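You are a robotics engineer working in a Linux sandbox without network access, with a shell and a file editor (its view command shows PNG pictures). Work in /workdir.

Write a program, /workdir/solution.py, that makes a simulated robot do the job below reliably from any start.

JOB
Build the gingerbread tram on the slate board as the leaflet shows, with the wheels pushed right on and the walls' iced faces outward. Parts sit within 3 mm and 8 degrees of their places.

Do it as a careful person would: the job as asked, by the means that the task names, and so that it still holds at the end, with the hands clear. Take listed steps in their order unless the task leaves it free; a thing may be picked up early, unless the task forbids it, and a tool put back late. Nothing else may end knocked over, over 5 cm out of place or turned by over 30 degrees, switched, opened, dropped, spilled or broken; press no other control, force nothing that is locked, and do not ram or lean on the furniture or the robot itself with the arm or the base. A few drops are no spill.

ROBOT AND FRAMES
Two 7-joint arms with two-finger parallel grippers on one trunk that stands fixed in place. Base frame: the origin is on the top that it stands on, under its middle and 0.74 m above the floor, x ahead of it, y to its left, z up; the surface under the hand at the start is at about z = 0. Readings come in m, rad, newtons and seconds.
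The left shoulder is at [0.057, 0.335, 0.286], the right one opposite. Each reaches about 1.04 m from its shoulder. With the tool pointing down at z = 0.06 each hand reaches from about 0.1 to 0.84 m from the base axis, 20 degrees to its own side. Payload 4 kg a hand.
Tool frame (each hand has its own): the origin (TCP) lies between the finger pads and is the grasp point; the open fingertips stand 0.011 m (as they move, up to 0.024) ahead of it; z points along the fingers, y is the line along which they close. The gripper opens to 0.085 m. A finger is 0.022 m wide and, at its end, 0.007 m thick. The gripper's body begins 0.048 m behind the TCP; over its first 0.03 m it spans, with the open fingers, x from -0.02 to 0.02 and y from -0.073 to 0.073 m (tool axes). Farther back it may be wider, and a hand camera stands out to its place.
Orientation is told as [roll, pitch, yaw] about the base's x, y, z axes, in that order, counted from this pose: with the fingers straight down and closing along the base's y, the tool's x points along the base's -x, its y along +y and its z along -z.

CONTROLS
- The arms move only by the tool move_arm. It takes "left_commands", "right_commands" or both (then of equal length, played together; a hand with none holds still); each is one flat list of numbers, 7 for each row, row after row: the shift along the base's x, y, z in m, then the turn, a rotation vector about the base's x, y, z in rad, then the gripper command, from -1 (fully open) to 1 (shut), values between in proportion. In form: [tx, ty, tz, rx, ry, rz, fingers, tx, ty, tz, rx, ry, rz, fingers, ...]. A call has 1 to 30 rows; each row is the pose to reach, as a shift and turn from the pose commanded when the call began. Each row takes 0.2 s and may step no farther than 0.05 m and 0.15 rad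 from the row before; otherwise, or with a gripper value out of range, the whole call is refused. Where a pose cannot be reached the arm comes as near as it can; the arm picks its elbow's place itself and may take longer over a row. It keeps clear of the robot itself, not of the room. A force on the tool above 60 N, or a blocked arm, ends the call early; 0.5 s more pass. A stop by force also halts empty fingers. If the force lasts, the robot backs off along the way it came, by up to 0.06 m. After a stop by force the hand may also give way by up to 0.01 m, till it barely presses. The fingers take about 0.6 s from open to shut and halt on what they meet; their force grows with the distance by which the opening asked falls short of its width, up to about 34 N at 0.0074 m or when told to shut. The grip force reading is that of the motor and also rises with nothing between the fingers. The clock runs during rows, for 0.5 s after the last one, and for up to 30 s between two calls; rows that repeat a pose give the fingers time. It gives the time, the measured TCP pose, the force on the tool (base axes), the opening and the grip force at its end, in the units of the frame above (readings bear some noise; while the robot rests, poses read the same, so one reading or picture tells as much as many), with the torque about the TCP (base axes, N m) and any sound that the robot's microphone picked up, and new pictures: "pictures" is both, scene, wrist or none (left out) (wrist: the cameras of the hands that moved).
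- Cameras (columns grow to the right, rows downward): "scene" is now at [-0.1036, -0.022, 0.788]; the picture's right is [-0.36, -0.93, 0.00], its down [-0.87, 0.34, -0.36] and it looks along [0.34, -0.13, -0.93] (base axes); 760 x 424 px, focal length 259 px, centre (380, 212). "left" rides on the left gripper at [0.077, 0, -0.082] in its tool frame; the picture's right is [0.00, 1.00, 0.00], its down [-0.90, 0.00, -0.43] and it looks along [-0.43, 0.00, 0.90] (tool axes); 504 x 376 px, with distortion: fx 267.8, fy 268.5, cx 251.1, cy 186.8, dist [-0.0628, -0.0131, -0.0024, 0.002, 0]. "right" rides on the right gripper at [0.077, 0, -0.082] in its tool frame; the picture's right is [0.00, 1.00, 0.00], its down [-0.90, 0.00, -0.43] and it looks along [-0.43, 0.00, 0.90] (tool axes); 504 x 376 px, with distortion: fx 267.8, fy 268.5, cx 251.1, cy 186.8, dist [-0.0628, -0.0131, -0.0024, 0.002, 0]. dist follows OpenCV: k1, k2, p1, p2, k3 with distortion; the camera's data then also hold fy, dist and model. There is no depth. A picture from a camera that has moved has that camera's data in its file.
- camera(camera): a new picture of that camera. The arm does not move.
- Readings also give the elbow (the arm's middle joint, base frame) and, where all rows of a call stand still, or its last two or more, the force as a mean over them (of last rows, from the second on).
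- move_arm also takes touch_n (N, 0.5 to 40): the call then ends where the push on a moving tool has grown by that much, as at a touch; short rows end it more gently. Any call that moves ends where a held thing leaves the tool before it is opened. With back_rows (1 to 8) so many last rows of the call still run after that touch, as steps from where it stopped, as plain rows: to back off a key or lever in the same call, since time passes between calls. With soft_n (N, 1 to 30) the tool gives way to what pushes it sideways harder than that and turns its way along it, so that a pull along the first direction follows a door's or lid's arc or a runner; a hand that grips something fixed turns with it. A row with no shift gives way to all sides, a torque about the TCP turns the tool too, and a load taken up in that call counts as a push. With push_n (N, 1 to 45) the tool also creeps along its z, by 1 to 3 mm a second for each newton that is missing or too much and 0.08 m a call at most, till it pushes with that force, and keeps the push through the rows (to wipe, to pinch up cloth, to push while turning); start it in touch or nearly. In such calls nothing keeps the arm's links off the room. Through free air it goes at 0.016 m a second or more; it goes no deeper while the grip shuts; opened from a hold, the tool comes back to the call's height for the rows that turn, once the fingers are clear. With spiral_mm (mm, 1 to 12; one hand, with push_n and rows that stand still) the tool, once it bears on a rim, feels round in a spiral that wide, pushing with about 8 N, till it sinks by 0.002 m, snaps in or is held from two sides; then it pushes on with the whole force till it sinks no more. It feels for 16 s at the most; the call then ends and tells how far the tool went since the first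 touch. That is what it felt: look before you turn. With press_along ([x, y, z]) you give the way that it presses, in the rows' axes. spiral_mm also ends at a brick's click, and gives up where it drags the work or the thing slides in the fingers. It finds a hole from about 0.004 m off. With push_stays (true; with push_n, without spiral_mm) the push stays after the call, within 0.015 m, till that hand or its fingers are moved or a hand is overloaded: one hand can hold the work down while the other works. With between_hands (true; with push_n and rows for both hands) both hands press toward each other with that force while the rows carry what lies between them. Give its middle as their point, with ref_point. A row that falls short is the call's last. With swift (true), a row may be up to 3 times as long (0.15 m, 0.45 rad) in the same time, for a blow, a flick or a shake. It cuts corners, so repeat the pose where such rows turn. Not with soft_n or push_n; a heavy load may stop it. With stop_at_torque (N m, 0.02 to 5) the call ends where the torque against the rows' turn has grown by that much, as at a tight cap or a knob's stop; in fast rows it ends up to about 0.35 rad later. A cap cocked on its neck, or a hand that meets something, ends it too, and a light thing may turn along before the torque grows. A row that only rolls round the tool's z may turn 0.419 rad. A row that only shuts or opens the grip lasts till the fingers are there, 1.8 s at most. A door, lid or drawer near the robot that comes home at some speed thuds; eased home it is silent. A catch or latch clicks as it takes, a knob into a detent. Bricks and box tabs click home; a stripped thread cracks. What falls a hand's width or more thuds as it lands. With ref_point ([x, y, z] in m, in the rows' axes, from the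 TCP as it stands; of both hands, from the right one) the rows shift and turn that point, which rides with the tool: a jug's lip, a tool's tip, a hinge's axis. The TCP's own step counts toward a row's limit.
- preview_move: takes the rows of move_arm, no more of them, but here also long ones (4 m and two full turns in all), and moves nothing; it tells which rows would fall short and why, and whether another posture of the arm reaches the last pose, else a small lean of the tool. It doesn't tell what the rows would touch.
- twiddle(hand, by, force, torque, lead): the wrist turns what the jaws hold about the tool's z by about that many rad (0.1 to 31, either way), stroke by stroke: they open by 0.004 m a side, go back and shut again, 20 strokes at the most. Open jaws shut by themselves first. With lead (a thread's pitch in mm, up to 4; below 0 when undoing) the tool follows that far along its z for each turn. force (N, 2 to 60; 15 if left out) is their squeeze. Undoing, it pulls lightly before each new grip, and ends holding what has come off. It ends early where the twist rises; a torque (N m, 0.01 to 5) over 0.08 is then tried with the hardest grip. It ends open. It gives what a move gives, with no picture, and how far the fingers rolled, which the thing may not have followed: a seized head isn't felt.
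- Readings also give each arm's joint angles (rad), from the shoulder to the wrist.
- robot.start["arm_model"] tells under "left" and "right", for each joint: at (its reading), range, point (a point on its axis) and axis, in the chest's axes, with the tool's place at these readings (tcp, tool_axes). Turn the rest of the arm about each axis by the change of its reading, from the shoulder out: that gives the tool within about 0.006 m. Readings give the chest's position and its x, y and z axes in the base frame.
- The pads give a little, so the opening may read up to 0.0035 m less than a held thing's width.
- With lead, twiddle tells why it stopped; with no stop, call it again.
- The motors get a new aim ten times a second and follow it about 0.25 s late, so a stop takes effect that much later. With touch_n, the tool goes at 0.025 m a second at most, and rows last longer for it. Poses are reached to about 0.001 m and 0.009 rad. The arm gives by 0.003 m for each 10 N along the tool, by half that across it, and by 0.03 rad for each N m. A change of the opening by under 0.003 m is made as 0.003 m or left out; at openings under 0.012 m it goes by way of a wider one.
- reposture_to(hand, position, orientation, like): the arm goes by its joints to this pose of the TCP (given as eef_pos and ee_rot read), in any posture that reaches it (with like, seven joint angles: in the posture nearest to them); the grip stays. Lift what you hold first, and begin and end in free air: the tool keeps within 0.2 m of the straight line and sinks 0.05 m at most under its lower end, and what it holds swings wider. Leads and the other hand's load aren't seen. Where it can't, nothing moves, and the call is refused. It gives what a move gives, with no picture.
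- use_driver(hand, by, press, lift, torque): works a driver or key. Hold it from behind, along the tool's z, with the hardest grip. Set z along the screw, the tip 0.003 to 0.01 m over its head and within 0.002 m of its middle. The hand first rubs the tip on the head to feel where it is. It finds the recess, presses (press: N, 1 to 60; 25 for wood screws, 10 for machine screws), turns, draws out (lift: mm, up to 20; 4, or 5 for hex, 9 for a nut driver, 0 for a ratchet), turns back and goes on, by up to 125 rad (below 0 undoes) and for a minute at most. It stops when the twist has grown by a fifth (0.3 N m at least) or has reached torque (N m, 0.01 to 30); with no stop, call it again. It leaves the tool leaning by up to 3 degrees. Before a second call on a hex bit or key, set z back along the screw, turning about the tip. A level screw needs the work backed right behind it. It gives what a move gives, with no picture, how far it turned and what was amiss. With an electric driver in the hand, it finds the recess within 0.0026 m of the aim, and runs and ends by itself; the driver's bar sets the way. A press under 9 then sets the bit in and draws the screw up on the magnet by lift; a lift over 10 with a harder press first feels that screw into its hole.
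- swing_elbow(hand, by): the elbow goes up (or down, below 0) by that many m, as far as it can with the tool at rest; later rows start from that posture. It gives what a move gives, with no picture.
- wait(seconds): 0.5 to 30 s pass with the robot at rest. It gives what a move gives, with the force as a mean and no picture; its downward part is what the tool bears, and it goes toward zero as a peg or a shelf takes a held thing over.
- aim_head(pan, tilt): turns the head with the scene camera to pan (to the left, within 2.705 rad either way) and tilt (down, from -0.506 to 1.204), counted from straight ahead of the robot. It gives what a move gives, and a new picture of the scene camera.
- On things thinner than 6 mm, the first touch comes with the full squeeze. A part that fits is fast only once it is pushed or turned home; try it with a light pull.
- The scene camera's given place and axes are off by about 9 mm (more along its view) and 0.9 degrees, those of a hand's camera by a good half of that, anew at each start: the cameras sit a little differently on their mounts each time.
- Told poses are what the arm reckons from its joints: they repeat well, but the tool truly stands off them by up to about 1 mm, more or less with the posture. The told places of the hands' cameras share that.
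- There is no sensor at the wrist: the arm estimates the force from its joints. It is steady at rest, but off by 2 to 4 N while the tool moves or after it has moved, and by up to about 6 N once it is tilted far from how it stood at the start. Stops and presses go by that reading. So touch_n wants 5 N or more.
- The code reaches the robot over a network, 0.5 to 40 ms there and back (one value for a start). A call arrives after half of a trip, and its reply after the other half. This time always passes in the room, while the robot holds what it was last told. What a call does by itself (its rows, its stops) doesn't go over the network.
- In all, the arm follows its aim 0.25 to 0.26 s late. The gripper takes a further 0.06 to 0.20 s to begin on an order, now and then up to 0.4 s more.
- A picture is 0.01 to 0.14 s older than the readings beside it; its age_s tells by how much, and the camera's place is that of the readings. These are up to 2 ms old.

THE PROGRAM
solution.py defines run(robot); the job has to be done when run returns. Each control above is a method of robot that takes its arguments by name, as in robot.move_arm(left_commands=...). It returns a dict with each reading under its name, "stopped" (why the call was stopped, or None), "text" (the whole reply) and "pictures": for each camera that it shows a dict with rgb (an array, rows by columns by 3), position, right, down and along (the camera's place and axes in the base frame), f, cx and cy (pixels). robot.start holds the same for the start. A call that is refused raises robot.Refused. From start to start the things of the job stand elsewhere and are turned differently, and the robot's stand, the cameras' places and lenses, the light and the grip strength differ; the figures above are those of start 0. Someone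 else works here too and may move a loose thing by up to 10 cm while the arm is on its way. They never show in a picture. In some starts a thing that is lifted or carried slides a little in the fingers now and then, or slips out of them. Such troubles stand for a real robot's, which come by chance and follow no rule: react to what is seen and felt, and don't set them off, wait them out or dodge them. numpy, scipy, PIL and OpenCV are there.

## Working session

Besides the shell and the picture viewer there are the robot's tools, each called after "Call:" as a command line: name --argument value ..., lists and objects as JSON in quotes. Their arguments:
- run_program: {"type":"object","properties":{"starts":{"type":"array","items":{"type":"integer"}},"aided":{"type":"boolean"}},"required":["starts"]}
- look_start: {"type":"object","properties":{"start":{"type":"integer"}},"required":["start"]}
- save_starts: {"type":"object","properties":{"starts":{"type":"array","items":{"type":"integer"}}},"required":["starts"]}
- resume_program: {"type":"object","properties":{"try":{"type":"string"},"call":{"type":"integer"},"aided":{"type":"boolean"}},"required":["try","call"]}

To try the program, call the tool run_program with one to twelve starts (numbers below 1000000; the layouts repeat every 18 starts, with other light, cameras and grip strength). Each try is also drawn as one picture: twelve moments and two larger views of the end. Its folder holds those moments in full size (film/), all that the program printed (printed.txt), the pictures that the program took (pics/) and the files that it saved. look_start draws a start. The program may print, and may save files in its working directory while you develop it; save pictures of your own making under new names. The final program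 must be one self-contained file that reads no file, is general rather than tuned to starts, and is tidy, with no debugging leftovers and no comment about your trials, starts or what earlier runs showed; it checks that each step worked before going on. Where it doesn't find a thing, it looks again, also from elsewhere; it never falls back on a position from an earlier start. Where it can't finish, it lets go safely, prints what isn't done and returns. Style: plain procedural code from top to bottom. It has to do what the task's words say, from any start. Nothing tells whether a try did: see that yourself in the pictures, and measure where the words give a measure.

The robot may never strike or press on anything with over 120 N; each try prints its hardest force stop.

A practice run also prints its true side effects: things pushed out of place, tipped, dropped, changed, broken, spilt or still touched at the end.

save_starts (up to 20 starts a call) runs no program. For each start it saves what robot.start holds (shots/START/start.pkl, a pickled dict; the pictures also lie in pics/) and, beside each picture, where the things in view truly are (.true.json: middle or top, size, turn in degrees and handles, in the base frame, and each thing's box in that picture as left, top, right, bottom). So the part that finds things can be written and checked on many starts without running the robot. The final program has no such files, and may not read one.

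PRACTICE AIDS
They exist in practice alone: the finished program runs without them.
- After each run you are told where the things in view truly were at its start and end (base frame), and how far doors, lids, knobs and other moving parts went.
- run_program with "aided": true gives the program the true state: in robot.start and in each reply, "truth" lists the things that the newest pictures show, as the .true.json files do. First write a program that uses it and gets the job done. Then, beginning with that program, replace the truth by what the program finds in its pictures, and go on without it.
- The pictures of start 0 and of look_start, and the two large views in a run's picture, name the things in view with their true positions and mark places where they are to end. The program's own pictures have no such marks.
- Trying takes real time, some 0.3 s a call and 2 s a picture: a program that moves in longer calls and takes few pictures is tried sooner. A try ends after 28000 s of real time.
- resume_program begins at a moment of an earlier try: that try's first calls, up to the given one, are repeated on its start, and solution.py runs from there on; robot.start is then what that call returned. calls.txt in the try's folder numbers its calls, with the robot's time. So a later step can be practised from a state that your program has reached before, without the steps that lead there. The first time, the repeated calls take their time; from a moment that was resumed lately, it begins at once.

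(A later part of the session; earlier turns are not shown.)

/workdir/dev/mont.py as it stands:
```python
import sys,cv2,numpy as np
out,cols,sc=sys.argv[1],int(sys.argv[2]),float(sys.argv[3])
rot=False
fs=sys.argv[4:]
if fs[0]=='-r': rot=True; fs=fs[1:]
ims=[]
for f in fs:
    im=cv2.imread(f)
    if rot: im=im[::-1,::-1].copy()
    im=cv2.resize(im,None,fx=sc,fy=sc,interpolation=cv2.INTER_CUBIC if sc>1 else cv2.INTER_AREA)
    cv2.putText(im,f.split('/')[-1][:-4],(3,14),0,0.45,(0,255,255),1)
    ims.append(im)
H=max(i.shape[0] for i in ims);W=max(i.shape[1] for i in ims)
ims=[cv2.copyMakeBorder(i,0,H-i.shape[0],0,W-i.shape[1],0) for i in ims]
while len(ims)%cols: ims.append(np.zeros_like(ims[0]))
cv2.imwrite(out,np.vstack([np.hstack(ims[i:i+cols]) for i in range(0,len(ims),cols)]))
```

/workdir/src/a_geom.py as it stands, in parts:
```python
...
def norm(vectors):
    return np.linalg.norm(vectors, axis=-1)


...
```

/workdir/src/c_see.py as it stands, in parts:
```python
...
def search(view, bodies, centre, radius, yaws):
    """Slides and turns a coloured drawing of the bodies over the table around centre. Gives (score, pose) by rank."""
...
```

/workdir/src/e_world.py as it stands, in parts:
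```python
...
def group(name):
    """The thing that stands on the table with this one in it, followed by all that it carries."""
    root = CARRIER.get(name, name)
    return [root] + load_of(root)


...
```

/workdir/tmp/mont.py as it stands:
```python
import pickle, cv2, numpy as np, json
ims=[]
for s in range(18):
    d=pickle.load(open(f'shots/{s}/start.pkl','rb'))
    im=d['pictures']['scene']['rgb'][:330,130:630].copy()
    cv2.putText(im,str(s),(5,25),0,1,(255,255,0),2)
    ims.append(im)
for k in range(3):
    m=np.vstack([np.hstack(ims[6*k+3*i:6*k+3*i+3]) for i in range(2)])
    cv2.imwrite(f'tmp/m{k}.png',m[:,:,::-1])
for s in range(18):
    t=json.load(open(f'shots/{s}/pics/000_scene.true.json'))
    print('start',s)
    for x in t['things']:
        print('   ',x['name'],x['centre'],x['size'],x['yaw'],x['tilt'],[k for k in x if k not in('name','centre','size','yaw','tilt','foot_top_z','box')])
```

```bash
cd /workdir && awk -F'[][ ]' '$2>=624 && $2<=712' runs/036_start13/log.txt | sed -E 's/ +/ /g' | cut -c1-160 | head -70; python dev/mont.py tmp/a.png 2 0.5 runs/036_start13/s679_sign_1_place.jpg runs/036_start13/s686_sign_1_check.jpg runs/036_start13/s695_sign_1_pick.jpg runs/036_start13/s705_sign_1_no_board.jpg
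```

```text
[624 1259/915] stray [174.02 -8.8 3. ] 0.530
[624 1259/915] stray [ 58.53 -14.8 87. ] 0.236
[624 1259/918] fallen sign 1 (0.99, 238) [166.16 -5.84 7.51] up [ 0.02 -1. -0.03] [(0.99, 774), (0.98, 768), (0.99, 785), (0.98, 784), (0.98, 778), (0.98, 764),
[624 1259/921] grip sign 1 ('left', 0, 0, 270, 0, 0) 2.744 False [ -0. -16.42 9. ]
[630 1286/933] spot sign 1 [-0.17 1.62 -0.08 -3.64 12.66 2.56] 0.877 136
[632 1287/934] part sign 1 [ 0. -0.11 -0.05 -6.56 -4.73 7.99] 0.821 354 z 8.003
[635 1292/937] width 32.800 19.100 [-0.6, -0.4, -0.3]
[638 1296/940] held sign 1 [ 0.94 -0.16 0.15 -1.82 0.78 2.28] 0.862 200 0.862 1
[638 1296/944] second grip ('right', 1, 0, 0, 0, 180) 1.992 1.040
[646 1324/963] width 14.700 21.000 [-0.9, -0.5, 1.3]
[653 1340/977] SLID sign 1 [ -0.71 1.24 2.92 -0.98 -65.08 -0.04] 0.711 32 0.587 1
[653 1340/978] spot board [-1.29 -0.31 0.9 -0.85 2.06 5.57] 0.988 983
[655 1342/982] place [302.56 -71.06 -0.13] [ 0.03 -0.02 -0. -1.92 -0.49 1.42] 0.992 1218
[657 1346/987] SLID sign 1 [ 1.61 0.12 4.62 -0. -198.48 -0.49] 0.561 23 0.442 1
[657 1346/987] place [302.41 -71.24 0.11] [ 0.06 -0.04 0.07 -1.8 0.36 1.6 ] 0.990 2030
[659 1352/993] pushed [ 0.58 -0.42 5.8 ] [-0.1, 1.7, 9.1]
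[660 1352/994] SLID sign 1 [ 2.02 0.23 -4.39 0.19 70.35 -0.22] 0.583 28 0.478 1
[660 1352/995] place [302.37 -70.92 0.21] [ 0.06 -0.04 0.06 -1.61 0.61 1.53] 0.990 1860
[660 1352/995] caught sign 1 [10.81 10.81] [3.73 3.73] 0.071
[662 1355/1001] held sign 1 [ 0.03 0.03 -0.02 0.71 0.69 -0.21] 0.638 30 0.638 1
[662 1355/1001] place [302.36 -71.3 0.37] [ 0.02 -0.03 0.06 -1.66 0.22 1.45] 0.994 1840
[666 1363/1008] pushed [0.3 0.36 9.87] [-2.0, 0.2, 3.1]
[667 1363/1010] held sign 1 [ 0.28 0.39 0.14 -0.16 1.8 -0.23] 0.490 24 0.490 1
[667 1363/1010] place [302.49 -71.15 0.25] [ 0.03 -0.03 0.03 -1.75 0.09 1.24] 0.994 1884
[667 1363/1010] caught sign 1 [9.93 9.93] [0.22 0.22] 0.006
[669 1366/1015] held sign 1 [-0.23 -0.23 -0.25 0.38 -1.96 -0.21] 0.535 23 0.535 1
[669 1366/1015] place [302.32 -71.12 0.32] [ 0.03 -0.03 0.05 -1.66 0.28 1.23] 0.994 1890
[673 1373/1022] pushed [ 0.91 0.06 10.34] [-0.5, 1.8, 3.3]
[674 1373/1024] held sign 1 [ 0.34 0.21 0.13 0.37 2.98 -0.29] 0.510 25 0.510 1
[674 1373/1024] place [302.52 -71.07 0.38] [ 0.03 -0.03 0.06 -1.61 0.27 1.07] 0.994 1882
[674 1373/1024] caught sign 1 [10.21 10.21] [1.53 1.53] 0.004
[676 1376/1028] held sign 1 [-0.28 0.1 -0.47 0.15 -2.26 -0.13] 0.520 26 0.520 1
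[676 1376/1029] place [302.33 -71.02 0.51] [ 0.02 -0.03 0.06 -1.85 0.29 0.97] 0.994 1882
[678 1382/1033] pushed [0.01 0.5 1.77] [-3.4, 0.7, 1.4]
[679 1382/1035] held sign 1 [ 0.16 -0.08 0.07 0.07 0.69 -0.46] 0.489 22 0.489 1
[679 1382/1036] place [302.28 -71.22 0.34] [ 0.04 -0.04 0.04 -1.66 -0.18 0.25] 0.994 1897
[679 1382/1036] caught sign 1 [1.92 1.92] [1.84 1.84] 0.005
[680 1386/1040] pushed [0.71 1.5 0.81] [-3.6, 0.7, 6.9]
[686 1392/1046] place [302.28 -70.59 0.29] [ 0.03 -0.01 0.01 -1.03 0.38 -1.25] 0.932 974
[686 1392/1047] shows sign 1 0.891
[686 1392/1047] CHECK sign 1 [ -0.64 -0.07 3. 4.53 -59.54 -20.02] 0.512 87 True
[686 1392/1047] TROUBLE sign 1 the sign 1 does not sit in its place
[689 1397/1050] grip sign 1 ('right', 0, 1, 0, 0, 180) 0.297 True [ 0. 0. 23.42]
[693 1404/1053] spot sign 1 [ 0.82 0.78 -0.51 1.85 -0.67 49.31] 0.811 73
[693 1404/1053] shows sign 1 0.838
[695 1405/1055] part sign 1 [ 0.28 -0.11 -0.07 -11.24 -30.32 -8.2 ] 0.879 189 z 125.541
[698 1409/1057] width 32.800 18.600 [-1.5, 0.1, 0.0]
[699 1411/1060] short [-0.22 1.69 1.31 7.95 -4.58 6.35]
[705 1425/1073] SLID sign 1 [-3.2 -0.57 0.55 -2.84 8.78 3.31] 0.942 130 0.292 1
[705 1425/1076] spot board [-0.46 0.12 -0.71 -2.69 -3.33 4.28] 0.318 198
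[708 1436/1100] guess board 0.389 [ 365.66 -128.07]
[712 1463/1121] spot board [ 9.39 -15.67 0.16 -13.33 0.44 377.18] 0.253 178
[712 1463/1124] spot board [ -9.42 15.66 0.2 17.05 -3.64 377.78] 0.238 167
[712 1463/1124] guess board 0.383 [351.93 -18.19]
```

View /workdir/tmp/a.png

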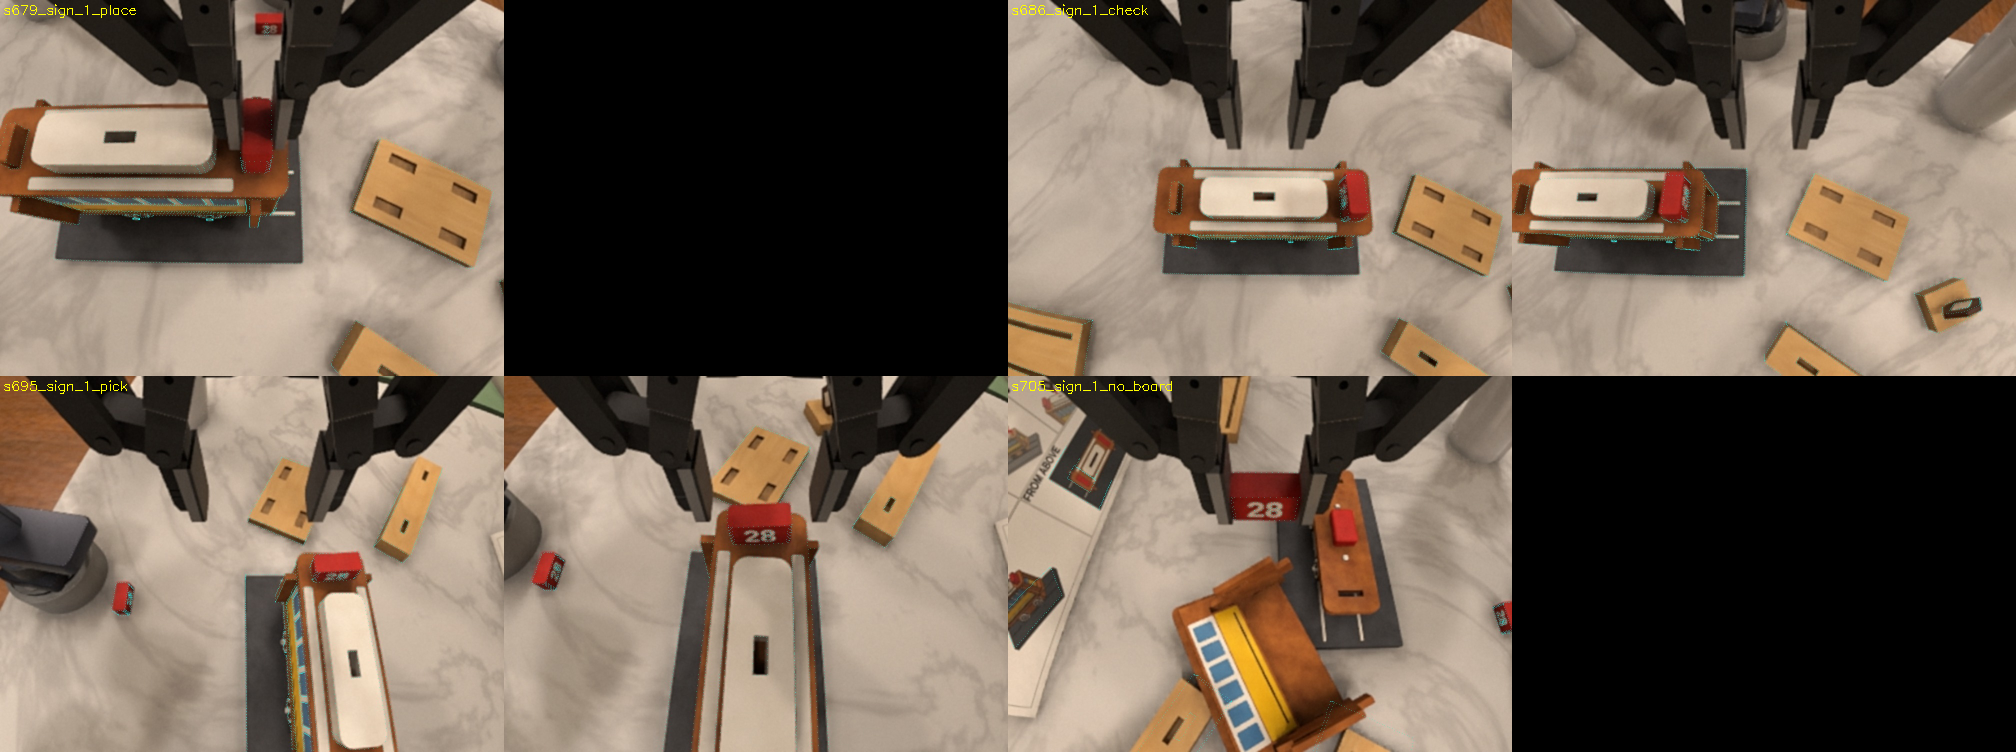

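```bash
cd /workdir && awk -F'[][ ]' '$2>=458 && $2<=510' runs/036_start1/log.txt | grep -v stray | sed -E 's/ +/ /g' | cut -c1-150; echo;  awk -F'[][ ]' '($2>=296 && $2<=302) || $2>=693' runs/036_start10/log.txt | grep -v -E "stray|place \[" | sed -E 's/ +/ /g' | cut -c1-140; ls runs/036_start1/*unseen.jpg runs/036_start10/*{unseen,gone}.jpg
```

```text
[458 923/629] fallen side wall 1 (0.87, 368) [429.02 60.56 40.21] up [-0. -0.39 0.92] [(0.79, 8411), (0.81, 8507), (0.85, 8517), (0.75, 8005), (0.86, 
[458 923/634] grip side wall 1 ('right', 1, 0, 0, 0, 180) 2.668 True [40. 0. 76.47]
[464 954/646] spot side wall 1 [ 0.22 -0.81 -2.25 -1.57 -4.37 4.35] 0.462 43
[464 954/647] TROUBLE side wall 1 the side wall 1 is not where it was seen
[494 1000/690] fallen side wall 1 (0.92, 310) [429.3 61.06 39.02] up [ 0.01 -0.39 0.92] [(0.77, 7996), (0.86, 8548), (0.85, 8821), (0.92, 8972), (0.74
[494 1000/693] grip side wall 1 ('right', 1, 0, 0, 0, 0) 2.698 True [40. 0. 76.97]
[500 1031/705] spot side wall 1 [ 0.55 -1.13 -3.95 -1.52 0.49 4.01] 0.548 121
[500 1031/705] shows side wall 1 0.736
[500 1031/705] TROUBLE side wall 1 the side wall 1 has its iced face the other way
[503 1034/710] grip side wall 1 ('right', 0, 0, 0, 0, 0) 2.311 True [ 0. 0. 76.97]
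[508 1051/717] spot side wall 1 [ 0.11 -1.19 3.9 0.95 -10.03 -7.79] 0.482 92
[508 1051/717] TROUBLE side wall 1 the side wall 1 is not where it was seen

[296 660/422] fallen wheel 4 (0.87, 101) [ 442.03 -196.28 26.79] up [ 0.58 -0.01 -0.82] [(0.87, 576), (0.83, 571), (0.8, 558), (0.65, 493), 
[296 660/424] grip wheel 4 ('left', 0, 0, 0, 8.3, 180) 1.358 True [ 0. 8.3 15.99]
[302 688/435] spot wheel 4 [ 1.48 -2.09 -0.19 1.04 0.7 -64.3 ] 0.500 18
[302 688/435] TROUBLE wheel 4 the wheel 4 is not where it was seen
[693 1406/1014] fallen sign 2 (0.94, 237) [ 335.59 -255.36 8.72] up [ 0.01 -0.01 1. ] [(0.93, 1325), (0.94, 1335), (0.94, 1335), (0.94, 1334
[693 1406/1016] grip sign 2 ('left', 1, 0, 0, 0, 0) 1.896 True [ 0. 0. 31.26]
[699 1439/1027] spot sign 2 [-1.37 -1.14 0.67 1.16 -1.93 2.75] 0.916 87
[701 1441/1028] part sign 2 [ 0.07 0.13 -0.02 8.46 -8.21 1.24] 0.893 175 z 0.381
[704 1445/1029] width 14.800 16.800 [0.6, 0.6, 0.4]
[710 1459/1038] held sign 2 [ 0.32 0.78 0.43 -0.12 0.75 -0.12] 0.765 39 0.765 1
[710 1459/1039] spot board [-0.94 0.12 0.11 -2.54 0.98 1.21] 0.951 1187
[712 1463/1043] held sign 2 [-0.03 -0.29 -0.06 -0.02 -0.48 -0.45] 0.438 21 0.438 1
[712 1463/1043] TROUBLE sign 2 the sign 2 and its place are not both to be seen
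[718 1470/1050] held sign 2 [ 0. 0.46 0.03 -0.12 -1.93 -0.55] 0.755 37 0.755 1
[718 1470/1051] spot board [-0.14 -0.19 0.14 -0.03 -0.75 -0.48] 0.967 1223
[720 1474/1057] SLID sign 2 [ 0.73 0.09 3.07 -0.02 -136.97 -0.06] 0.532 25 0.457 1
[723 1481/1065] pushed [-1.16 -0.42 7.7 ] [-0.1, 1.3, 7.0]
[724 1481/1066] SLID sign 2 [ 1.24 -0.08 5.17 0.12 -191.68 -0. ] 0.525 21 0.353 1
[724 1481/1067] caught sign 2 [3.58 3.58] [4.48 4.48] 0.195
[726 1484/1073] SLID sign 2 [ 1.8 0.04 -3.16 -0.06 44.95 -0.01] 0.548 23 0.425 1
[730 1493/1081] pushed [-1.44 0.18 8.19] [-0.6, 1.2, 7.5]
[731 1493/1083] SLID sign 2 [ 1.64 0.18 -4.01 0.03 60.66 0.21] 0.633 31 0.447 1
[731 1493/1083] caught sign 2 [13.03 13.03] [3.16 3.16] 0.063
[733 1496/1089] held sign 2 [0.18 0.15 0.15 0.09 1.22 0.31] 0.633 31 0.633 1
[735 1502/1095] pushed [-0.41 -0.18 11.4 ] [0.8, 0.0, 2.2]
[736 1502/1097] SLID sign 2 [ -0.89 -0.49 4.97 0.05 -212.73 0.2 ] 0.621 18 0.429 1
[736 1502/1097] caught sign 2 [5.44 5.44] [5.13 5.13] 0.216
[738 1505/1103] SLID sign 2 [ 0.51 0.18 9.45 -0.16 -0.77 0.07] 0.719 23 0.600 1
[743 1514/1110] pushed [-0.03 -0.43 1.42] [-0.2, -0.3, 2.6]
[744 1514/1112] held sign 2 [ 0.11 -0.15 0. 0.04 -4.39 0.07] 0.696 32 0.696 1
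[744 1514/1112] caught sign 2 [1.58 1.58] [0.79 0.79] 0.007
[745 1517/1115] pushed [-0.7 0.56 -1.93] [-0.1, 0.1, 4.9]
[749 1521/1118] shows sign 2 0.878
[749 1521/1118] CHECK sign 2 [ 2.07 0.62 3.68 -14.14 76.69 -51.92] 0.500 41 True
[749 1521/1118] TROUBLE sign 2 the sign 2 does not sit in its place
[752 1524/1122] grip sign 2 ('left', 0, 0, 0, 0, 180) 0.586 True [ 0. 0. 23.42]
[756 1533/1126] spot sign 2 [ -2.46 -2.57 -2.27 -9.9 -0.63 154.34] 0.610 61
[756 1533/1126] shows sign 2 0.896
[756 1533/1126] TROUBLE sign 2 the sign 2 has been moved
[759 1536/1129] grip sign 2 ('right', 0, 1, 0, 0, 180) 0.688 True [ 0. 0. 23.42]
[764 1553/1136] spot sign 2 [ -0.03 0.57 2.94 15.76 5.42 -186.77] 0.557 44
[764 1553/1136] shows sign 2 0.852
[764 1553/1136] TROUBLE sign 2 the sign 2 has been moved
runs/036_start1/s464_side_wall_1_unseen.jpg
runs/036_start1/s508_side_wall_1_unseen.jpg
runs/036_start10/s302_wheel_4_unseen.jpgls: cannot access 'runs/036_start10/*gone.jpg': No such file or directory
```

```bash
cd /workdir && python dev/mont.py tmp/a.png 3 0.65 runs/036_start1/s464_side_wall_1_unseen.jpg runs/036_start1/s508_side_wall_1_unseen.jpg runs/036_start10/s302_wheel_4_unseen.jpg runs/036_start10/s744_sign_2_place.jpg runs/036_start10/s757*jpg runs/036_start10/s765*jpg
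```

```text
(no output)
```

View /workdir/tmp/a.png

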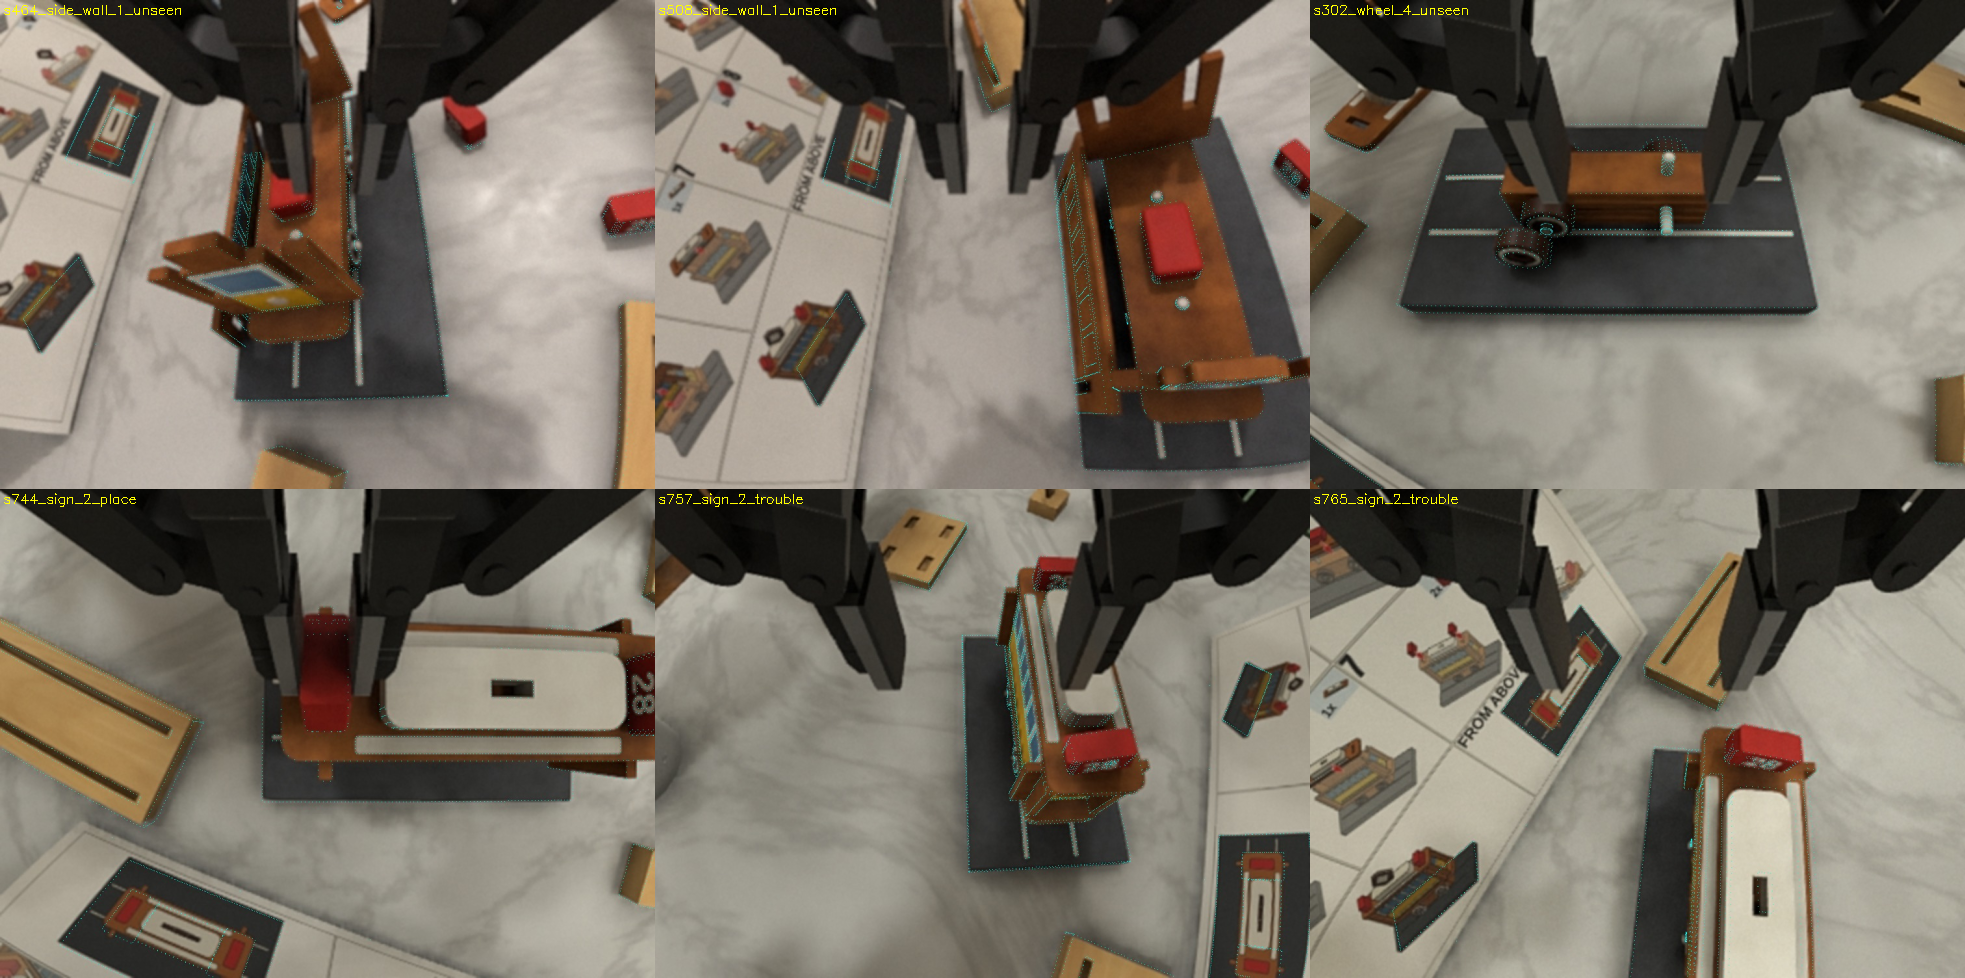

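```bash
cd /workdir && cat > tmp/chk.py <<'EOF'
import re,glob,sys,collections,numpy as np
D=collections.defaultdict(list)
for pat in sys.argv[1:]:
  for f in glob.glob('/workdir/runs/%s_start*/log.txt'%pat):
    for l in open(f):
        m=re.search(r'(CHECK|INSPECT) ([a-z ]+?)( \d)? \[(.*)\] ([\d.]+) (\d+) (\w+)',l)
        if m and m.group(7)=='True': D[m.group(1),m.group(2)].append([*map(float,m.group(4).split()),float(m.group(5)),int(m.group(6))])
        elif m: print(f.split('/')[3],l.strip()[:150])
np.set_printoptions(precision=1,suppress=True,linewidth=200)
for k,v in sorted(D.items()):
    v=np.array(v); print(k,len(v),'med',np.median(v[:,:3],0),'max',np.abs(v[:,:3]).max(0),'p95',np.percentile(np.abs(v[:,:3]),95,axis=0),'rot %.0f'%np.linalg.norm(v[:,3:6],axis=1).max(),'share %.2f cnt %d'%(v[:,6].min(),v[:,7].min()))
EOF
python tmp/chk.py 029 030 034 035 036
```

```text
030_start14 [723 1299/1204] CHECK sign 2 [-0.01 -0.1  -0.28  0.79 -0.22  1.23] 0.000 0 False
('CHECK', 'end wall') 33 med [-0.1  0.1 -0.8] max [0.5 0.5 1.6] p95 [0.4 0.4 1.5] rot 24 share 0.60 cnt 106
('CHECK', 'floor') 17 med [ 0.1 -0.   0.5] max [0.7 0.4 1. ] p95 [0.5 0.3 0.9] rot 10 share 0.88 cnt 458
('CHECK', 'pantograph') 11 med [-0.1 -0.6 -0.3] max [1.1 1.5 3.4] p95 [0.9 1.5 2.8] rot 38 share 0.66 cnt 63
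('CHECK', 'roof') 14 med [0.2 0.  0.9] max [0.6 0.4 1.5] p95 [0.6 0.4 1.4] rot 19 share 0.96 cnt 543
('CHECK', 'side wall') 28 med [0.1 0.  0.1] max [1.1 1.1 0.7] p95 [0.9 0.8 0.4] rot 23 share 0.73 cnt 172
('CHECK', 'sign') 27 med [-0.1 -0.1  0.1] max [2.1 0.8 3.7] p95 [0.6 0.6 2.4] rot 94 share 0.40 cnt 32
('CHECK', 'wheel') 82 med [ 0.1  0.  -0.2] max [0.5 0.5 0.8] p95 [0.3 0.3 0.7] rot 43 share 0.40 cnt 9
```

```bash
cd /workdir && grep -h -E "CHECK (panto|sign)" runs/0{29,30,34,35,36}_start*/log.txt /dev/null -H | sed -E 's/ +/ /g; s/runs\///; s/\/log.txt:\[[^]]*\]//' | awk '{ if ($0 ~ /panto/ || $0 ~ / [2-9]\.[0-9]* .*\]/ && 0) print }'; grep -c "" /dev/null; grep -B3 -A8 "CHECK pantograph.* 3\.[34]" runs/0{29,30,35}_start*/log.txt | sed -E 's/ +/ /g' | cut -c1-190 | head -30
```

```text
029_start2 CHECK pantograph [ -0.07 -1.18 -0.39 -18.12 -0.74 -0.41] 0.790 64 True
029_start4 CHECK pantograph [ 0. -1.41 -3.37 -6.95 0.42 10.65] 0.891 82 True
029_start4 CHECK pantograph [ -0.44 -0.97 -2.27 -6.39 -23.9 6.4 ] 0.885 69 True
029_start5 CHECK pantograph [ 0.05 -1.53 -1.49 12. 32.51 -15.4 ] 0.733 63 True
030_start11 CHECK pantograph [ 1.15 -0.91 1.47 1.52 18.15 -1.31] 0.656 128 True
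030_start12 CHECK pantograph [ 0.6 -0.64 1.32 0.47 -7.4 -3.75] 0.668 125 True
030_start14 CHECK pantograph [ 0.14 -0.38 -0.09 -11.9 15.23 9.8 ] 0.866 155 True
030_start16 CHECK pantograph [ -0.25 -0.53 -0.38 8.16 -19.3 20.2 ] 0.919 79 True
030_start6 CHECK pantograph [ -0.1 -0.27 -0.3 -1.9 -4.65 -10.46] 0.916 175 True
030_start8 CHECK pantograph [-0.24 -0.32 0.29 12.72 20.08 4.58] 0.796 156 True
035_start17 CHECK pantograph [-0.11 -0.1 -0.25 1.99 8.06 -0.02] 0.837 154 True
0
```

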